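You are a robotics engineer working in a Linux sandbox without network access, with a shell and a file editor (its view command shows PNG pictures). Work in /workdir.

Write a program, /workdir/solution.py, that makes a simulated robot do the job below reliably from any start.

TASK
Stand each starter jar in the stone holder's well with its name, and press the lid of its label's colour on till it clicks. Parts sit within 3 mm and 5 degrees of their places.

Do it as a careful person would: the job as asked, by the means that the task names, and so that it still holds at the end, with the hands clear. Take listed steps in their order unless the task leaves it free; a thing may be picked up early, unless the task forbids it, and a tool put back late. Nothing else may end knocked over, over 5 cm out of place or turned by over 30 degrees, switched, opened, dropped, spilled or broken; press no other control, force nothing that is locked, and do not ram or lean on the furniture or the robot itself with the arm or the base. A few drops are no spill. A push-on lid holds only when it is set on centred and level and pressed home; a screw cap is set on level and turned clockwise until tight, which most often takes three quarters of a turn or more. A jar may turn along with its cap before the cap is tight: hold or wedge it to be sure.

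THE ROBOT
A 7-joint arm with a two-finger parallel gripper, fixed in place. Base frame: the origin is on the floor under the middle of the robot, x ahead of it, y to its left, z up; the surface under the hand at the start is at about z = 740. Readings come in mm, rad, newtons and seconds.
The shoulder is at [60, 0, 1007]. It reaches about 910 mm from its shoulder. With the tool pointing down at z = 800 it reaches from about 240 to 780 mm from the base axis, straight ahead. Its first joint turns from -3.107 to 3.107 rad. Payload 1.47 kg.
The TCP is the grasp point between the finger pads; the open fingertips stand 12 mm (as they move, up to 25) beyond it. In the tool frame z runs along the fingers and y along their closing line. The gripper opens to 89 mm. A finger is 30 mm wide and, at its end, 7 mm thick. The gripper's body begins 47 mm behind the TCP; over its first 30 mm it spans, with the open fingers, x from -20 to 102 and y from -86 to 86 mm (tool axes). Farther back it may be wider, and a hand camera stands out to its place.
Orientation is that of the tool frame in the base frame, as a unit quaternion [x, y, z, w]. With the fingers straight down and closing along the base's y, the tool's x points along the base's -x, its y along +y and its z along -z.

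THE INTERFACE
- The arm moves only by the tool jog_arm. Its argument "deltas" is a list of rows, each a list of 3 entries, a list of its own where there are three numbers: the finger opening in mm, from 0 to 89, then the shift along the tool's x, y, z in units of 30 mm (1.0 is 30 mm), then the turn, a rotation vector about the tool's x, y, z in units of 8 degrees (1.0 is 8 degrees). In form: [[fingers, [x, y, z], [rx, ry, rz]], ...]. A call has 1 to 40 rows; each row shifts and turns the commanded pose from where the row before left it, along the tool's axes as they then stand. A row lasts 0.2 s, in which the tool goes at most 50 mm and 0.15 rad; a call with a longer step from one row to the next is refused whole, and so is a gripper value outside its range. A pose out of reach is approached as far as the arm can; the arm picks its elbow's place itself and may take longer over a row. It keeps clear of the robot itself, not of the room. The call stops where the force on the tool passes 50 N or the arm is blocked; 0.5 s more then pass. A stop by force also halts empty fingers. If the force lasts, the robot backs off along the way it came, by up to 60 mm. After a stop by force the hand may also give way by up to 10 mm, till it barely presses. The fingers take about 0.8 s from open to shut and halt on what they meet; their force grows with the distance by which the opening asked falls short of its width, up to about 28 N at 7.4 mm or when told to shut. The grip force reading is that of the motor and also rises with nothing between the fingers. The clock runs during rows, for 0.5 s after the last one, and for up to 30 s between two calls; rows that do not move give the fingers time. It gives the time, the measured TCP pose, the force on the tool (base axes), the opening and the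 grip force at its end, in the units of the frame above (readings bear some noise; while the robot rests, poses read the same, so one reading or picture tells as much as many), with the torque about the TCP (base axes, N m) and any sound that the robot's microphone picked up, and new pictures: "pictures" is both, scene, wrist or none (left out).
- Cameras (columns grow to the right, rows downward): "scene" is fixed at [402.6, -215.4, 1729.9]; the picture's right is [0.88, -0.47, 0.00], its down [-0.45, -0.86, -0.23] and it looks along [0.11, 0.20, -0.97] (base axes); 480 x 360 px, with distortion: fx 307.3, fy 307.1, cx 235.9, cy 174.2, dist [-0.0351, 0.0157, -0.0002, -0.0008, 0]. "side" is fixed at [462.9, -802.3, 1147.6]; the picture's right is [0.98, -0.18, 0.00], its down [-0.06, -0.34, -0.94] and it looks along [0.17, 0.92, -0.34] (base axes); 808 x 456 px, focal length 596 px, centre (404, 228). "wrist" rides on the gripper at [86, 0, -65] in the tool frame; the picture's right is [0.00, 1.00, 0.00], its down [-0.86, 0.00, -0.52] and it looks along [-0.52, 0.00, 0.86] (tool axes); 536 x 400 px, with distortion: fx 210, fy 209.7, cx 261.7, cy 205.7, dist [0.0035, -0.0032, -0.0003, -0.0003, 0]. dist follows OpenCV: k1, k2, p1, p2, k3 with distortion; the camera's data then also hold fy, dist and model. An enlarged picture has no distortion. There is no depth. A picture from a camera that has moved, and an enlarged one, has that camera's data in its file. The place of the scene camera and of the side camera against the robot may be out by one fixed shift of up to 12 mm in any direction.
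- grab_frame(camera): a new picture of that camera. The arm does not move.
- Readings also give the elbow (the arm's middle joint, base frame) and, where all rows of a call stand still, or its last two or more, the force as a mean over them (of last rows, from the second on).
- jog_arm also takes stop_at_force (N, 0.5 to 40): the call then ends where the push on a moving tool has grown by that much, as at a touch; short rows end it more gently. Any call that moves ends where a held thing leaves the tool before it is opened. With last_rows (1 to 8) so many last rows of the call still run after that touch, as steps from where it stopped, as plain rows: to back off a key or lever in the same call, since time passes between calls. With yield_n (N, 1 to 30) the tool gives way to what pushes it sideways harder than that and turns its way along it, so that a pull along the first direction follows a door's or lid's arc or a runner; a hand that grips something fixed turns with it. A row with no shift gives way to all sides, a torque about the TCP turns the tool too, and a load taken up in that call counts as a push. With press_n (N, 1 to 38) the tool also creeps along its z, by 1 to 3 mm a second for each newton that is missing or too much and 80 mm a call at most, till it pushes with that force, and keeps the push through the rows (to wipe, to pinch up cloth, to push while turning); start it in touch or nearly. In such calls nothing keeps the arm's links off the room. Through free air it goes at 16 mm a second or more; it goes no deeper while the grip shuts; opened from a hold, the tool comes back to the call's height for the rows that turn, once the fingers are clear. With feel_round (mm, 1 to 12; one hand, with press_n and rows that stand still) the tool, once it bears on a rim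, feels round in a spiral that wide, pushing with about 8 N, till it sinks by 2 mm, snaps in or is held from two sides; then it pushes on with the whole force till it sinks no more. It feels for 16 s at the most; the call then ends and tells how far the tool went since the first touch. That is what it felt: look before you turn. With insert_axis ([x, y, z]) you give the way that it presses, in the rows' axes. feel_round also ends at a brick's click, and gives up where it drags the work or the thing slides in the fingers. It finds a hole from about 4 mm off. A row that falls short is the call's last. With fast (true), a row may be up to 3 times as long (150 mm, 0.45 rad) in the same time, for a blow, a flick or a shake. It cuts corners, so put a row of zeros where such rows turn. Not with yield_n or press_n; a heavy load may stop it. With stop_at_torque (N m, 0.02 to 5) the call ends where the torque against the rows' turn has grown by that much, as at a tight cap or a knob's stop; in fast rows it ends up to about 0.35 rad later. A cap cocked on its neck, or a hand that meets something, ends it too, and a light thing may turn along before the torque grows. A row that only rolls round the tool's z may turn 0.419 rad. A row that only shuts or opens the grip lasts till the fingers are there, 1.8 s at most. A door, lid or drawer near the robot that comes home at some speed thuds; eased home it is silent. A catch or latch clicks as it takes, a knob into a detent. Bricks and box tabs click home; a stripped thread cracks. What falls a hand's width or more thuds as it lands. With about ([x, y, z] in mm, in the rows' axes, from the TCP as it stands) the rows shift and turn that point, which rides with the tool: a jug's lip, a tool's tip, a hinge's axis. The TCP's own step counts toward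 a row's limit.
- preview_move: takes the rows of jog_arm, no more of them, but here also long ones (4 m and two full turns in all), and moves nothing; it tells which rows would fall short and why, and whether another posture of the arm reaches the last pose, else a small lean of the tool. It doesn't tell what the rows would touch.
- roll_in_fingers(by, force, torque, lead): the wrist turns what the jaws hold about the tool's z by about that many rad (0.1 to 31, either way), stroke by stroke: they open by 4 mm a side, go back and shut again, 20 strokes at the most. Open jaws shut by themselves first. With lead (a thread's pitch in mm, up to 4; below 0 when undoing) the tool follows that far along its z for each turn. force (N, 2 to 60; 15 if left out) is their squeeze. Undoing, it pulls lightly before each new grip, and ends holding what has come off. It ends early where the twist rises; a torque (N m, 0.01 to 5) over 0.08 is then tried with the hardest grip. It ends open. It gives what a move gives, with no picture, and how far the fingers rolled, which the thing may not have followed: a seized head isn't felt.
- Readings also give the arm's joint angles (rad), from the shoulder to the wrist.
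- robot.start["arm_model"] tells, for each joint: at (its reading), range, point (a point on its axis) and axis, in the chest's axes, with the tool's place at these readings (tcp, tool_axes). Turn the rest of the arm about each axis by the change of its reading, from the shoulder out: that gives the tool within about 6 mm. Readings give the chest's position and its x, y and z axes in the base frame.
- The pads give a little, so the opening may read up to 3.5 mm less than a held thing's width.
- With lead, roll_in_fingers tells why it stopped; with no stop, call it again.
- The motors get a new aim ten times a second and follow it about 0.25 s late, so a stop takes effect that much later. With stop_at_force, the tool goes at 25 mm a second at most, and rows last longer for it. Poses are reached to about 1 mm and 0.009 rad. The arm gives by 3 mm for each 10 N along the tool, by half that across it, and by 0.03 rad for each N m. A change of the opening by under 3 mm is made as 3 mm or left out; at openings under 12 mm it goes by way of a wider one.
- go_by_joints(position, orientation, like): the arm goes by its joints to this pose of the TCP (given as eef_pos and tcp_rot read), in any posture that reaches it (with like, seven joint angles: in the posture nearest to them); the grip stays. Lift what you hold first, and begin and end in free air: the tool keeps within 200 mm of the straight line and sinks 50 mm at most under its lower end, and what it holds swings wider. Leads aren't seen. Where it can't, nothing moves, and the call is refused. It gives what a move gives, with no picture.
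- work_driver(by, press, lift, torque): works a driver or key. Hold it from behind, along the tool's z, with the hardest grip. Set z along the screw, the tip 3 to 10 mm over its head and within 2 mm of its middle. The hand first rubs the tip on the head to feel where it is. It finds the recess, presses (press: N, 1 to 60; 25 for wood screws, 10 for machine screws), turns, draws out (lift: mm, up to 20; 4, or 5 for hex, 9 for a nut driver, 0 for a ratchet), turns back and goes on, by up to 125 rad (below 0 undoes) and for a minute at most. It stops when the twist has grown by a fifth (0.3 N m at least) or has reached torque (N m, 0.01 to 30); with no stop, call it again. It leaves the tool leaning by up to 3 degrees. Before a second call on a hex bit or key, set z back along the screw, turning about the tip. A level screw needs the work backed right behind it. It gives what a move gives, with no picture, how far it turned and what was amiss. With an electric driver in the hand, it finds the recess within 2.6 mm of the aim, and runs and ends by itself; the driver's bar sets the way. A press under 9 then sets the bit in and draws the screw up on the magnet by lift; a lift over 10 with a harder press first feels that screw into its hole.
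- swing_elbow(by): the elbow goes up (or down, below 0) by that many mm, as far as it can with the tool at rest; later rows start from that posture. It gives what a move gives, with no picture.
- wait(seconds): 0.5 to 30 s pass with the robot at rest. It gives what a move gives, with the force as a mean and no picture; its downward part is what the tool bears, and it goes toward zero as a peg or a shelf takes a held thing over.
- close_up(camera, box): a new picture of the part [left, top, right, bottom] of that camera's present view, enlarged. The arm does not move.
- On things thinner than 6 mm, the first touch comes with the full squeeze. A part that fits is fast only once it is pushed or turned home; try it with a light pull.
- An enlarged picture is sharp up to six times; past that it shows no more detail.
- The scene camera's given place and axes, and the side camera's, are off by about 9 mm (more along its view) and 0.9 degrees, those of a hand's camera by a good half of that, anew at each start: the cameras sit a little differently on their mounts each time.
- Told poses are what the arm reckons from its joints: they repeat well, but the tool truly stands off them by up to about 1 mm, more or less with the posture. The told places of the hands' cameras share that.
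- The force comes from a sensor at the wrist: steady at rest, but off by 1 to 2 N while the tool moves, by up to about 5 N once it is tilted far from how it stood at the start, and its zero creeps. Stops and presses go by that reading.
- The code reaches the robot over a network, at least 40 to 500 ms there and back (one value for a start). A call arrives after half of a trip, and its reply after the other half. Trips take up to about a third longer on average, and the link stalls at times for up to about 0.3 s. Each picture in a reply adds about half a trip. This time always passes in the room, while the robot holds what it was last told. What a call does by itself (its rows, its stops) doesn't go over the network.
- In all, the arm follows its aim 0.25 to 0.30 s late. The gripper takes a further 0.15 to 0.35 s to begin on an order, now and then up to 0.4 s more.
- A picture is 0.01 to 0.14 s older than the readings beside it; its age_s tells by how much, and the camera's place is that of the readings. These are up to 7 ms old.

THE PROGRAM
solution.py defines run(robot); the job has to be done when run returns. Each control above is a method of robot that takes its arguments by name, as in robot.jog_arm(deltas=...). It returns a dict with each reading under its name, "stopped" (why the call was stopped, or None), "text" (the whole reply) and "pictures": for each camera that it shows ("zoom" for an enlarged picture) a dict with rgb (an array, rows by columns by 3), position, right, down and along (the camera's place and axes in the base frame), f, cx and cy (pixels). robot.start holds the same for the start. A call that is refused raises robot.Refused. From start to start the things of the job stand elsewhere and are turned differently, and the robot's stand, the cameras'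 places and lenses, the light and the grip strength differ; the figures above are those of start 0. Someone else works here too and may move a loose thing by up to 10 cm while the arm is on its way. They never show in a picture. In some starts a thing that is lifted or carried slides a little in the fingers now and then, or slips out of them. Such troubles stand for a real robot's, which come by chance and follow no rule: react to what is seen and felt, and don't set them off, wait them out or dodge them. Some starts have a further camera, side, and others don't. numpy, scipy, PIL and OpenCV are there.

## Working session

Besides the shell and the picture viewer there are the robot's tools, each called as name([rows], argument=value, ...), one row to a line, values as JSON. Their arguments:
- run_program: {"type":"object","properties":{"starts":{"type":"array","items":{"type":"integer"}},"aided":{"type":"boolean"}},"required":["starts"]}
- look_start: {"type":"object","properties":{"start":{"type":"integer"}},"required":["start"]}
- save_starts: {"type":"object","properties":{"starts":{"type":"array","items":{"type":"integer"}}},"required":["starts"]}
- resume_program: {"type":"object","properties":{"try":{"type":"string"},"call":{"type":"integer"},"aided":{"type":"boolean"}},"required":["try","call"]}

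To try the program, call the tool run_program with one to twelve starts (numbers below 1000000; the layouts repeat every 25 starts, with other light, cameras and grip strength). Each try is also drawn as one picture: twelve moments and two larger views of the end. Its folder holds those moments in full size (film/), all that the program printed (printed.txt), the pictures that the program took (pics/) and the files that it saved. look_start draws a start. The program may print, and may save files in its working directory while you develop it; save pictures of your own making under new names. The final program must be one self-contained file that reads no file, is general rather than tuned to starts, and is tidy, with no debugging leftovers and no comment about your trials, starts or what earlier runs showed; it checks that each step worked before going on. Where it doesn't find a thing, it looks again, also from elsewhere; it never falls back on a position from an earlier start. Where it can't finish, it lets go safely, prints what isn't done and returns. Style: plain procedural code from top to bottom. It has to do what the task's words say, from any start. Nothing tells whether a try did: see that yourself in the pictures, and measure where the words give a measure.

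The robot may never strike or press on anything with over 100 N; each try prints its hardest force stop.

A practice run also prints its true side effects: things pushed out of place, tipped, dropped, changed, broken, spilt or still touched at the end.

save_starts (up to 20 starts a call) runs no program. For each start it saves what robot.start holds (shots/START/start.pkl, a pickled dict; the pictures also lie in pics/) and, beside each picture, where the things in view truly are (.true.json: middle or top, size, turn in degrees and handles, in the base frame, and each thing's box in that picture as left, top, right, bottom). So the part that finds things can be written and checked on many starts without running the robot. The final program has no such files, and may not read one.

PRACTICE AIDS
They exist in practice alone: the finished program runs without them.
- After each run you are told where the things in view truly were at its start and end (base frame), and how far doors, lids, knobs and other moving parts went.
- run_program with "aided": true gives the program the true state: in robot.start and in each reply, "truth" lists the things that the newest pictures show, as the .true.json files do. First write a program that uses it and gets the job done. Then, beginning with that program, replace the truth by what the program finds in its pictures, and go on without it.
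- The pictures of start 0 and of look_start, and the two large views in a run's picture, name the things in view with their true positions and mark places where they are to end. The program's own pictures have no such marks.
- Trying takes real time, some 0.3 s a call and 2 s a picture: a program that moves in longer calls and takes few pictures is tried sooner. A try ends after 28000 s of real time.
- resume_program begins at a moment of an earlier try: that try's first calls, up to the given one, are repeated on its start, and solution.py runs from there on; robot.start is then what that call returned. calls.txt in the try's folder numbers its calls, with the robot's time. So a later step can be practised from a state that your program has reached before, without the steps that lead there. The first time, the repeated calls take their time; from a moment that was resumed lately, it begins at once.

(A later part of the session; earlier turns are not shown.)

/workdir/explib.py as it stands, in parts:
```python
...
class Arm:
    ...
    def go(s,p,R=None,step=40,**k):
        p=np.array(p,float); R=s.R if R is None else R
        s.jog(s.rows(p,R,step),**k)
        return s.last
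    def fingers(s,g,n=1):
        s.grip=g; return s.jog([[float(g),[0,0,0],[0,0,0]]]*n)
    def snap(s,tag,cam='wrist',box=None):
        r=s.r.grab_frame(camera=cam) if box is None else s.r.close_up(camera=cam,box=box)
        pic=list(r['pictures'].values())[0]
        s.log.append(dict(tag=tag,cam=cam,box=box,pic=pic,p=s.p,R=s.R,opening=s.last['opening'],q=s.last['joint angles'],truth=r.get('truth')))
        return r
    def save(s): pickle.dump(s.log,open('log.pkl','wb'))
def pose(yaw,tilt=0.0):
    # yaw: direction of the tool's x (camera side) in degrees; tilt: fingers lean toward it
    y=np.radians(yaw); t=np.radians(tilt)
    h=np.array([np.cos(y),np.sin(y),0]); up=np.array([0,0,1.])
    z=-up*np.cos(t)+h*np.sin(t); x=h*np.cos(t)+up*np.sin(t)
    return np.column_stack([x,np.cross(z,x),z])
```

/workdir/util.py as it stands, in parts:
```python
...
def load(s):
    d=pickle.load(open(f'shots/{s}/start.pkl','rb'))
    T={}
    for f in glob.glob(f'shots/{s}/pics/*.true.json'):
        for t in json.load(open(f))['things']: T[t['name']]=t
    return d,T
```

```bash
cd /workdir; ls runs/003_start0 runs/003_start0/*/ | head -80; cat runs/003_start0/calls.txt | cut -c1-200; grep -v -E "^(chest|elbow|ft_|mean|opening|grasp)" runs/003_start0/printed.txt | cut -c1-600 | head -70
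```

```text
runs/003_start0:
calls.txt
film
film.png
log.pkl
pics
printed.txt
solution.py

runs/003_start0/film/:
00_0s.png
01_0s.png
02_8s.png
03_8s.png
04_15s.png
05_15s.png
06_20s.png
07_20s.png
08_26s.png
09_26s.png
10_31s.png
11_31s.png

runs/003_start0/pics/:
000_scene.json
000_scene.png
000_side.json
000_side.png
000_wrist.json
000_wrist.png
001_zoom.json
001_zoom.png
002_zoom.json
002_zoom.png
003_zoom.json
003_zoom.png
004_zoom.json
004_zoom.png
008_wrist.json
008_wrist.png
011_wrist.json
011_wrist.png
012_zoom.json
012_zoom.png
013_zoom.json
013_zoom.png
017_wrist.json
017_wrist.png
019_wrist.json
019_wrist.png
021_wrist.json
021_wrist.png
022_zoom.json
022_zoom.png
025_wrist.json
025_wrist.png
026_zoom.json
026_zoom.png
029_wrist.json
029_wrist.png
1 0.1 s close_up
2 0.6 s close_up
3 0.9 s close_up
4 1.4 s close_up
5 4.9 s jog_arm
6 8.3 s jog_arm
7 8.6 s grab_frame
8 8.9 s preview_move
9 10.5 s jog_arm
10 10.8 s grab_frame
11 11.2 s close_up
12 11.6 s close_up
13 13.1 s jog_arm
14 14.5 s jog_arm
15 14.8 s grab_frame
16 16.2 s jog_arm
17 16.5 s grab_frame
18 17.8 s jog_arm
19 18.1 s grab_frame
20 18.5 s close_up
21 20.2 s jog_arm
22 20.5 s grab_frame
23 20.9 s close_up
24 22.6 s jog_arm
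25 23.8 s wait
26 24.1 s grab_frame
27 25.6 s jog_arm
28 27.2 s jog_arm
29 28.8 s jog_arm
30 30.4 s jog_arm
[{'name': 'jar holder', 'centre': [701.0, 61.0, 756.0], 'size': [340.0, 110.0, 32.0], 'yaw': -84.0, 'tilt': 0, 'foot_top_z': [740.0, 772.0]}, {'name': 'rye starter jar', 'centre': [411.0, -241.0, 781.0], 'size': [54.0, 54.0, 82.0], 'yaw': -78.0, 'tilt': 0, 'foot_top_z': [740.0, 822.0]}, {'name': 'wheat starter jar', 'centre': [622.0, -337.0, 781.0], 'size': [54.0, 54.0, 82.0], 'yaw': 107.0, 'tilt': 0, 'foot_top_z': [740.0, 822.0]}, {'name': 'spelt starter jar', 'centre': [672.0, 353.0, 781.0], 'size': [54.0, 54.0, 82.0], 'yaw': -53.0, 'tilt': 0, 'foot_top_z': [740.0, 822.0]}, {'name': 'barley 
1.47 times; it has an f, cx and cy of its own
{'position': array([ 462.9, -802.3, 1147.6]), 'right': array([ 0.9843, -0.1765,  0.    ]), 'down': array([-0.0605, -0.3376, -0.9393]), 'along': array([ 0.1658,  0.9246, -0.343 ]), 'f': 876.4, 'cx': 213.7, 'cy': 217.7, 'age_s': 0.039, 'rgb': (456, 808, 3)}
t: 4.9
eef_pos: [450.3, 250.5, 999.9]
tcp_rot: [0.707, 0.707, -0.002, -0.002]
joint angles: [0.644, -0.037, -0.073, 1.986, 0.0, 1.196, -1.0]
joints allow a turn about the tool's z of: [4.014, -1.92]
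t: 8.3
eef_pos: [499.9, 99.4, 1000.3]
tcp_rot: [1.0, 0.0, 0.002, -0.001]
joint angles: [0.41, -0.087, -0.182, 2.04, -0.016, 1.182, 0.234]
joints allow a turn about the tool's z of: [2.793, -3.316]
taken
would fall short: row 4 (row 4: the arm is stretched; short by 21.0 mm and 0.0 rad; no clear posture reaches the last pose from here; it does with the tool turned by [0.0, -0.262, 0.0] rad about the base axes) ['stopped', 'text', 'would fall short', 'truth', 'pictures']
t: 10.5
eef_pos: [640.3, 61.1, 950.5]
tcp_rot: [0.985, 0.002, 0.173, 0.001]
joint angles: [0.328, 0.176, -0.223, 2.002, -0.003, 0.621, 0.113]
joints allow a turn about the tool's z of: [3.665, -3.142]
{'position': array([ 697.8,   62. , 1040.1]), 'right': array([ 0.0033, -1.    ,  0.0021]), 'down': array([-0.9821, -0.0029,  0.1883]), 'along': array([-0.1883, -0.0026, -0.9821]), 'f': 204.4, 'cx': 261.0, 'cy': 203.2, 'age_s': 0.054, 'rgb': (396, 536, 3)}
{'position': array([ 697.7,   62. , 1040.1]), 'right': array([ 0.0033, -1.    ,  0.002 ]), 'down': array([-0.9821, -0.0029,  0.1883]), 'along': array([-0.1883, -0.0025, -0.9821]), 'f': 804.5, 'cx': 236.1, 'cy': 411.2, 'age_s': 0.054, 'rgb': (396, 536, 3)}
t: 17.8
eef_pos: [566.9, 105.8, 805.2]
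tcp_rot: [1.0, 0.002, 0.0, -0.001]
joint angles: [0.396, 0.391, -0.201, 2.04, 0.117, 0.721, 0.12]
joints allow a turn about the tool's z of: [3.491, -3.84]
t: 20.2
eef_pos: [566.7, 106.0, 805.0]
tcp_rot: [1.0, 0.002, 0.0, -0.001]
joint angles: [0.398, 0.391, -0.201, 2.042, 0.117, 0.719, 0.12]
joints allow a turn about the tool's z of: [3.491, -3.84]
t: 22.6
eef_pos: [565.5, 106.7, 900.3]
tcp_rot: [1.0, 0.001, 0.0, 0.0]
joint angles: [0.408, 0.229, -0.215, 1.962, 0.059, 0.956, 0.162]
joints allow a turn about the tool's z of: [2.967, -3.316]
t: 23.8
eef_pos: [565.5, 106.7, 900.0]
tcp_rot: [1.0, 0.001, 0.0, -0.001]
joint angles: [0.408, 0.229, -0.215, 1.962, 0.061, 0.956, 0.162]
STOP stopped in row 1: the force on the tool changed by as much as was asked; the commanded pose now lies on the row's line, as far along as the tool got
t: 27.2
eef_pos: [566.0, 105.7, 805.1]
tcp_rot: [1.0, 0.002, 0.0, -0.001]
joint angles: [0.384, 0.387, -0.187, 2.044, 0.108, 0.719, 0.126]
joints allow a turn about the tool's z of: [3.491, -3.84]
stopped in row 1: the force on the tool changed by as much as was asked; the commanded pose now lies on the row's line, as far along as the tool got
t: 28.8
eef_pos: [566.2, 105.7, 805.3]
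tcp_rot: [1.0, 0.002, 0.0, -0.001]
joint angles: [0.384, 0.387, -0.187, 2.044, 0.108, 0.719, 0.127]
joints allow a turn about the tool's z of: [3.491, -3.84]
```

```bash
cd /workdir; cat > mont.py <<'E'
import sys,cv2,numpy as np
def mont(ims,cols,out,size=None):
    if size is None: size=(max(i.shape[1] for i in ims),max(i.shape[0] for i in ims))
    tiles=[]
    for i in ims:
        s=min(size[0]/i.shape[1],size[1]/i.shape[0])
        if abs(s-1)>0.02: i=cv2.resize(i,None,fx=s,fy=s,interpolation=cv2.INTER_AREA if s<1 else cv2.INTER_CUBIC)
        t=np.zeros((size[1],size[0],3),np.uint8); i=i[:size[1],:size[0]]; t[:i.shape[0],:i.shape[1]]=i; tiles.append(t)
    while len(tiles)%cols: tiles.append(np.zeros_like(tiles[0]))
    cv2.imwrite(out,np.vstack([np.hstack(tiles[k:k+cols]) for k in range(0,len(tiles),cols)]))
if __name__=='__main__':
    mont([cv2.imread(f) for f in sys.argv[3:]],int(sys.argv[1]),sys.argv[2])
E
cd runs/003_start0/pics; python3 /workdir/mont.py 2 /workdir/pics/a.png 001_zoom.png 002_zoom.png 003_zoom.png 004_zoom.png 022_zoom.png 026_zoom.png;  python3 /workdir/mont.py 3 /workdir/pics/b.png 008_wrist.png 011_wrist.png 012_zoom.png 013_zoom.png 017_wrist.png 019_wrist.png 021_wrist.png 025_wrist.png 029_wrist.png
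```

```text
(no output)
```

View /workdir/pics/a.png

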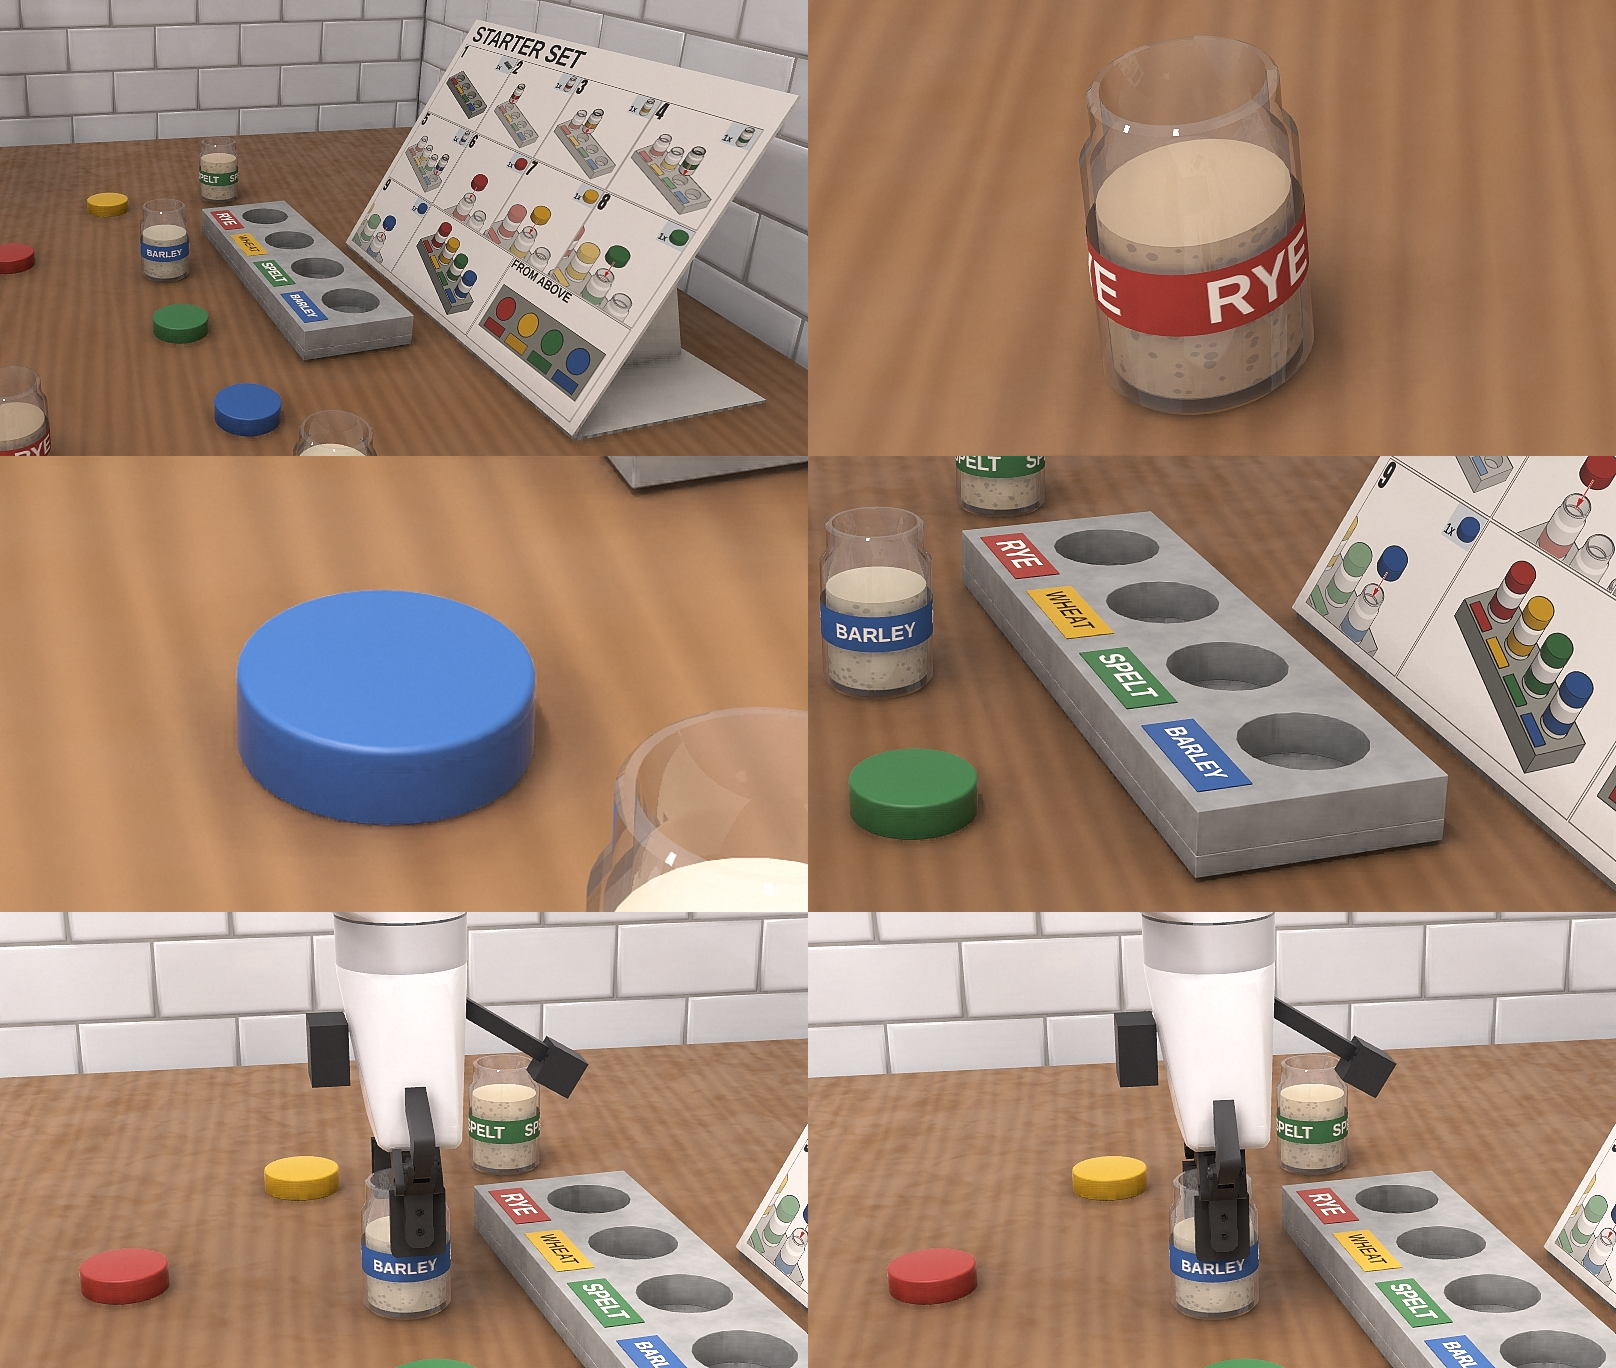

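View /workdir/pics/b.png

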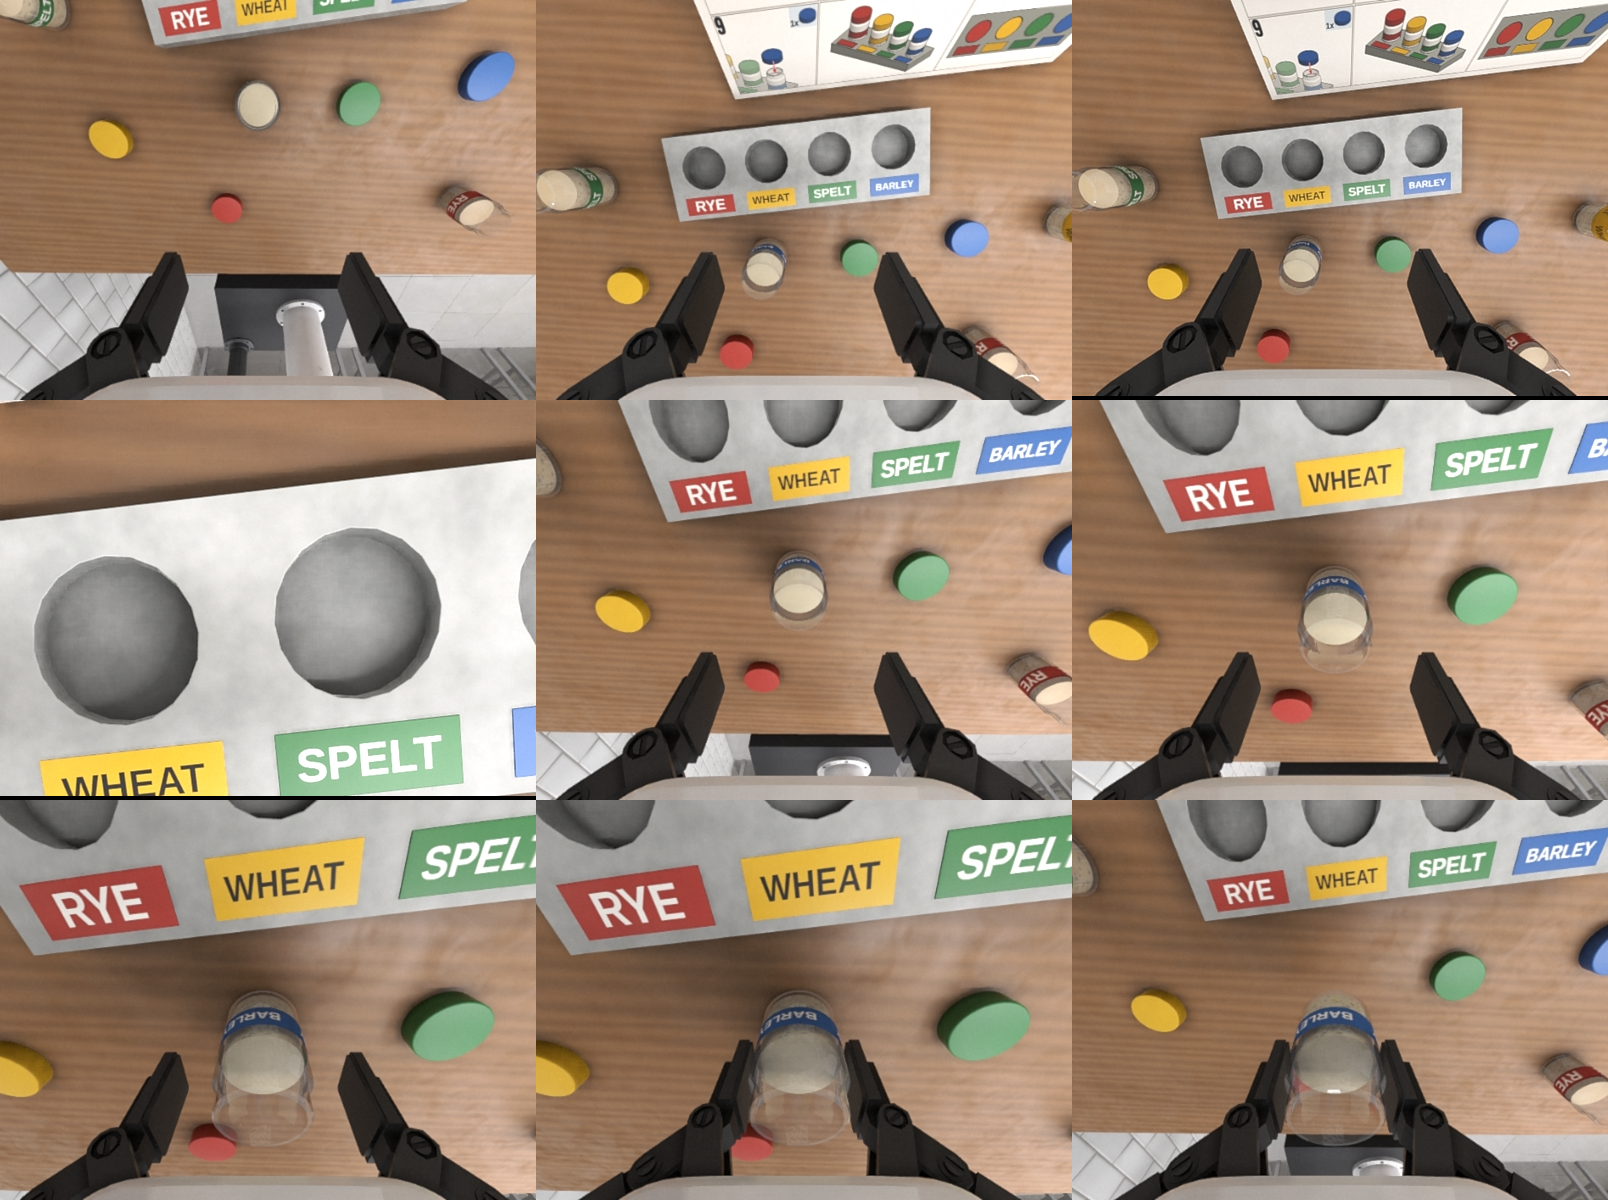

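```bash
cd /workdir; python3 -c "
import pickle,numpy as np
L=pickle.load(open('runs/003_start0/log.pkl','rb'))
for e in L:
    for t in e['truth'] or []:
        if t['name']=='leaflet': print(e['tag'],t); break
    if e['cam']=='wrist':
        p=e['pic']; print(np.round(e['R'].T@(p['position']-e['p']),1), np.round(e['R'].T@p['along'],4), np.round(e['R'].T@p['right'],4))
" | awk '!s[$0]++' | tail -14
cat explib.py > solution.py; cat >> solution.py <<'E'
def project(pic,P):
    d=np.atleast_2d(P)-pic['position']; z=d@pic['along']
    return np.column_stack([pic['cx']+pic['f']*(d@pic['right'])/z,pic['cy']+pic['f']*(d@pic['down'])/z])
def zoom(a,tag,c,half):
    a.snap(tag+'_full'); pic=a.log[-1]['pic']
    P=np.array([[i,j,k] for i in(-1,1) for j in(-1,1) for k in(-1,1)])*half+c
    uv=project(pic,P); lo=np.maximum(uv.min(0),0); hi=np.minimum(uv.max(0),[536,400])
    a.snap(tag,'wrist',[int(lo[0]),int(lo[1]),int(hi[0]),int(hi[1])])
def aim(a,c,yaw,tilt,dist):
    R=pose(yaw,tilt); along=R@np.array([-0.5,0,0.866])
    cam=c-along*dist
    p=cam-R@np.array([86,0,-64]); 
    q=a.p.copy(); q[2]=max(q[2],930); a.go(q)
    q=p.copy(); q[2]=max(q[2],930); a.go(q,R); a.go(p,R)
    a.fingers(89,1)
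def run(robot):
    a=Arm(robot); T={t['name']:t for t in robot.start['truth']}
    a.snap('scene0','scene')
    q7=robot.start['joint angles'][6]
    s=-np.sign(q7)
    a.go([450,a.p[1],1050],pose(s*90)); a.go([500,0,1100],pose(0,20)); print(a.last['text'])
    for y in (0,-300,300):
        a.go([520,y,1100],pose(np.degrees(np.arctan2(y,460)),25)); a.snap('survey')
        a.snap('scene','scene')
    H=np.array(T['jar holder']['centre'])+[0,0,16]
    for yaw,tilt,d in [(0,25,300),(0,0,330),(80,0,280),(-80,0,280),(130,0,260),(-130,0,260),(0,30,220)]:
        aim(a,H,yaw,tilt,d); zoom(a,'holder',H,np.array([100,180,5]))
        print(a.p,a.last['joint angles'])
    for n in ['red lid','rye starter jar','wheat starter jar','yellow lid']:
        c=np.array(T[n]['centre'])
        for yaw,tilt,d in [(0,0,220),(90,0,220),(-90,0,200)]:
            aim(a,c,yaw,tilt,d); zoom(a,n,c,np.array([35,35,T[n]['size'][2]/2]))
    a.save()
E
```

```text
[ 84.8  -0.5 -64.8] [-5.119e-01 -6.000e-04  8.590e-01] [-3.e-04  1.e+00  5.e-04]
w1z {'name': 'leaflet', 'centre': [910.0, -51.0, 873.0], 'size': [420.0, 193.0, 265.0], 'yaw': -83.0, 'tilt': 0, 'foot_top_z': [740.0, 1005.0]}
[ 84.6  -0.5 -64.6] [-5.117e-01 -7.000e-04  8.592e-01] [-5.e-04  1.e+00  4.e-04]
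[ 84.5  -0.5 -64.7] [-5.117e-01 -8.000e-04  8.592e-01] [-5.e-04  1.e+00  5.e-04]
jar900 {'name': 'leaflet', 'centre': [910.0, -51.0, 873.0], 'size': [420.0, 193.0, 265.0], 'yaw': -83.0, 'tilt': 0, 'foot_top_z': [740.0, 1005.0]}
[ 86.   -1.  -64.4] [-0.518  -0.0014  0.8553] [9.0e-04 1.0e+00 2.2e-03]
jar850 {'name': 'leaflet', 'centre': [910.0, -51.0, 873.0], 'size': [420.0, 193.0, 265.0], 'yaw': -83.0, 'tilt': 0, 'foot_top_z': [740.0, 1005.0]}
[ 86.1  -0.3 -64.3] [-0.5172 -0.0025  0.8558] [-0.0016  1.      0.002 ]
jar805 {'name': 'leaflet', 'centre': [910.0, -51.0, 873.0], 'size': [420.0, 193.0, 265.0], 'yaw': -83.0, 'tilt': 0, 'foot_top_z': [740.0, 1005.0]}
[ 85.9  -0.4 -63.8] [-0.5174 -0.0013  0.8557] [-2.1e-03  1.0e+00  2.0e-04]
grip {'name': 'leaflet', 'centre': [910.0, -51.0, 873.0], 'size': [420.0, 193.0, 265.0], 'yaw': -83.0, 'tilt': 0, 'foot_top_z': [740.0, 1005.0]}
held {'name': 'leaflet', 'centre': [910.0, -51.0, 873.0], 'size': [420.0, 193.0, 265.0], 'yaw': -83.0, 'tilt': 0, 'foot_top_z': [740.0, 1005.0]}
[ 86.   -0.3 -64.4] [-0.517  -0.0015  0.856 ] [-2.1e-03  1.0e+00  4.0e-04]
[ 86.   -0.2 -63.7] [-0.5172 -0.0019  0.8559] [-8.0e-04  1.0e+00  1.8e-03]
```

run_program(starts=[0,6], aided=true)

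```text
start 0: the program ran to its end; ended at 164 s after 126 calls; force stops 0; side effects: none; picture: runs/004_start0/film.png
truly, at the start (base frame, mm): jar holder middle [701.0, 61.0, 756.0], turned -84.0 degrees; rye starter jar middle [411.0, -241.0, 781.0], turned -78.0 degrees; wheat starter jar middle [622.0, -337.0, 781.0], turned 107.0 degrees; spelt starter jar middle [672.0, 353.0, 781.0], turned -53.0 degrees; barley starter jar middle [566.0, 106.0, 781.0], turned -128.0 degrees; red lid middle [393.0, 164.0, 748.0], turned 79.0 degrees; yellow lid middle [515.0, 329.0, 748.0], turned 114.0 degrees; green lid middle [563.0, -32.0, 748.0], turned 12.0 degrees; blue lid middle [596.0, -192.0, 748.0], turned -12.0 degrees
truly, at the end (base frame, mm): jar holder middle [701.0, 61.0, 756.0], turned -84.0 degrees; rye starter jar middle [411.0, -241.0, 781.0], turned -78.0 degrees; wheat starter jar middle [622.0, -337.0, 781.0], turned 107.0 degrees; spelt starter jar middle [672.0, 353.0, 781.0], turned -53.0 degrees; barley starter jar middle [566.0, 106.0, 781.0], turned -128.0 degrees; red lid middle [393.0, 164.0, 748.0], turned 79.0 degrees; yellow lid middle [515.0, 329.0, 748.0], turned 114.0 degrees; green lid middle [563.0, -32.0, 748.0], turned 12.0 degrees; blue lid middle [596.0, -192.0, 748.0], turned -12.0 degrees
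t: 7.1
eef_pos: [499.1, 0.2, 1099.1]
tcp_rot: [0.984, 0.001, 0.176, -0.003]
ft_force: [-0.5, 0.0, -0.9]
ft_torque: [0.01, -0.13, 0.0]
opening: 88.9
grasp_force: 0.0
joint angles: [0.34, -0.431, -0.279, 2.18, -0.155, 1.026, 0.12]
elbow: [-7.2, -39.0, 1294.0]
joints allow a turn about the tool's z of: [3.142, -3.84]
chest position: [0.2, 0.0, 1007.0]
chest axes: [[1.0, 0.0, -0.0001], [0.0, 1.0, 0.0], [0.0001, 0.0, 1.0]]
[676.2  60.7 975.9] [0.41, 0.229, -0.321, 1.902, 0.037, 0.59, 0.087]
[760.5  60.9 990.2] [0.134, 1.049, -0.215, 0.394, 0.18, 1.634, 0.049]
[710.8 114.8 950.1] [0.143, 0.733, 0.056, 1.04, -0.038, 1.374, -1.201]
[710.3   7.7 950.5] [0.262, 0.698, -0.408, 1.147, 0.264, 1.34, 1.274]
[680.5  77.9 937. ] [0.843, 1.395, -1.845, 1.251, 1.485, 1.892, 3.061]
[673.3  27.2 933.5] [0.82, 1.389, -1.829, 1.337, 1.447, 1.861, 1.71]
[659.2  60.9 893.9] [1.316, 1.632, -1.787, 2.037, 1.873, 1.395, -0.707]

start 6: the program ran to its end; ended at 155 s after 126 calls; force stops 0; side effects: none; picture: runs/004_start6/film.png
truly, at the start (base frame, mm): jar holder middle [680.0, -50.0, 756.0], turned -90.0 degrees; rye starter jar middle [510.0, -253.0, 781.0], turned -128.0 degrees; wheat starter jar middle [559.0, -152.0, 781.0], turned -177.0 degrees; spelt starter jar middle [617.0, 171.0, 781.0], turned 20.0 degrees; barley starter jar middle [861.0, 154.0, 781.0], turned -57.0 degrees; red lid middle [528.0, 17.0, 748.0], turned 178.0 degrees; yellow lid middle [554.0, 252.0, 748.0], turned 178.0 degrees; green lid middle [659.0, -283.0, 748.0], turned 122.0 degrees; blue lid middle [405.0, 79.0, 748.0], turned 136.0 degrees
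truly, at the end (base frame, mm): jar holder middle [680.0, -50.0, 756.0], turned -90.0 degrees; rye starter jar middle [510.0, -253.0, 781.0], turned -128.0 degrees; wheat starter jar middle [559.0, -152.0, 781.0], turned -177.0 degrees; spelt starter jar middle [617.0, 171.0, 781.0], turned 20.0 degrees; barley starter jar middle [861.0, 154.0, 781.0], turned -57.0 degrees; red lid middle [528.0, 17.0, 748.0], turned 178.0 degrees; yellow lid middle [554.0, 252.0, 748.0], turned 178.0 degrees; green lid middle [659.0, -283.0, 748.0], turned 122.0 degrees; blue lid middle [405.0, 79.0, 748.0], turned 136.0 degrees
t: 6.9
eef_pos: [499.3, 0.5, 1100.1]
tcp_rot: [0.985, 0.001, 0.175, 0.0]
ft_force: [0.3, -0.1, -0.7]
ft_torque: [0.02, 0.0, 0.0]
opening: 88.9
grasp_force: 0.0
joint angles: [-0.225, -0.415, 0.185, 2.175, 0.105, 1.026, -0.082]
elbow: [-6.8, 25.0, 1296.0]
joints allow a turn about the tool's z of: [3.84, -3.84]
chest position: [0.0, 0.1, 1006.8]
chest axes: [[1.0, 0.0, 0.0], [0.0, 1.0, 0.0], [0.0, 0.0, 1.0]]
[654.  -50.4 976.3] [-0.239, 0.141, 0.152, 2.012, 0.033, 0.546, -0.112]
[749.8 -49.9 991.2] [-0.103, 0.986, 0.11, 0.492, -0.091, 1.63, -0.049]
[688.6   3.1 949.8] [-0.239, 0.599, 0.356, 1.297, -0.208, 1.285, -1.278]
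[ 689.5 -103.8  949.8] [-0.059, 0.614, -0.154, 1.243, 0.091, 1.29, 1.187]
[653.7 -25.8 934.8] [0.763, 1.508, -1.969, 1.442, 1.553, 1.97, 3.06]
[651.4 -82.8 933.1] [0.667, 1.491, -1.946, 1.431, 1.539, 1.95, 1.484]
[637.1 -50.8 893.9] [1.114, 1.74, -1.859, 2.135, 1.995, 1.6, -0.918]
```

```bash
cd /workdir; cat > showlog.py <<'E'
import sys,pickle
from mont import mont
L=pickle.load(open(sys.argv[1]+'/log.pkl','rb'))
sel=[e for e in L if eval(sys.argv[2],{'t':e['tag']})]
mont([e['pic']['rgb'][...,::-1].copy() for e in sel],int(sys.argv[3]),'pics/a.png',size=eval(sys.argv[4]) if len(sys.argv)>4 else None)
print([e['tag'] for e in sel])
E
python3 showlog.py runs/004_start6 "t in ('survey','holder','scene')" 4 "(480,360)"; cp pics/a.png pics/b.png; python3 showlog.py runs/004_start6 "t.endswith('lid') or t.endswith('jar')" 4 "(400,300)"
python3 -c "
import pickle,numpy as np
for r in (0,6):
  L=pickle.load(open(f'runs/004_start{r}/log.pkl','rb'))
  A=np.array([np.r_[e['R'].T@(e['pic']['position']-e['p']), e['R'].T@e['pic']['along'],e['R'].T@e['pic']['right']] for e in L if e['cam']=='wrist' and e['tag']!='survey'])
  print(np.round(A.mean(0),4),np.round(A.std(0),4))
"
```

```text
['survey', 'scene', 'survey', 'scene', 'survey', 'scene', 'holder', 'holder', 'holder', 'holder', 'holder', 'holder', 'holder']
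['red lid', 'red lid', 'red lid', 'rye starter jar', 'rye starter jar', 'rye starter jar', 'wheat starter jar', 'wheat starter jar', 'wheat starter jar', 'yellow lid', 'yellow lid', 'yellow lid']
[ 8.61942e+01 -4.95000e-02 -6.41732e+01 -5.17100e-01 -6.00000e-04
  8.55900e-01 -8.00000e-04  1.00000e+00  3.00000e-04] [0.4662 0.3602 0.1972 0.0009 0.001  0.0005 0.0008 0.     0.0009]
[ 86.3045  -0.1272 -63.98    -0.5174  -0.       0.8558   0.       1.
   0.    ] [0.5848 0.5238 0.1548 0.0011 0.0015 0.0007 0.0009 0.     0.0016]
```

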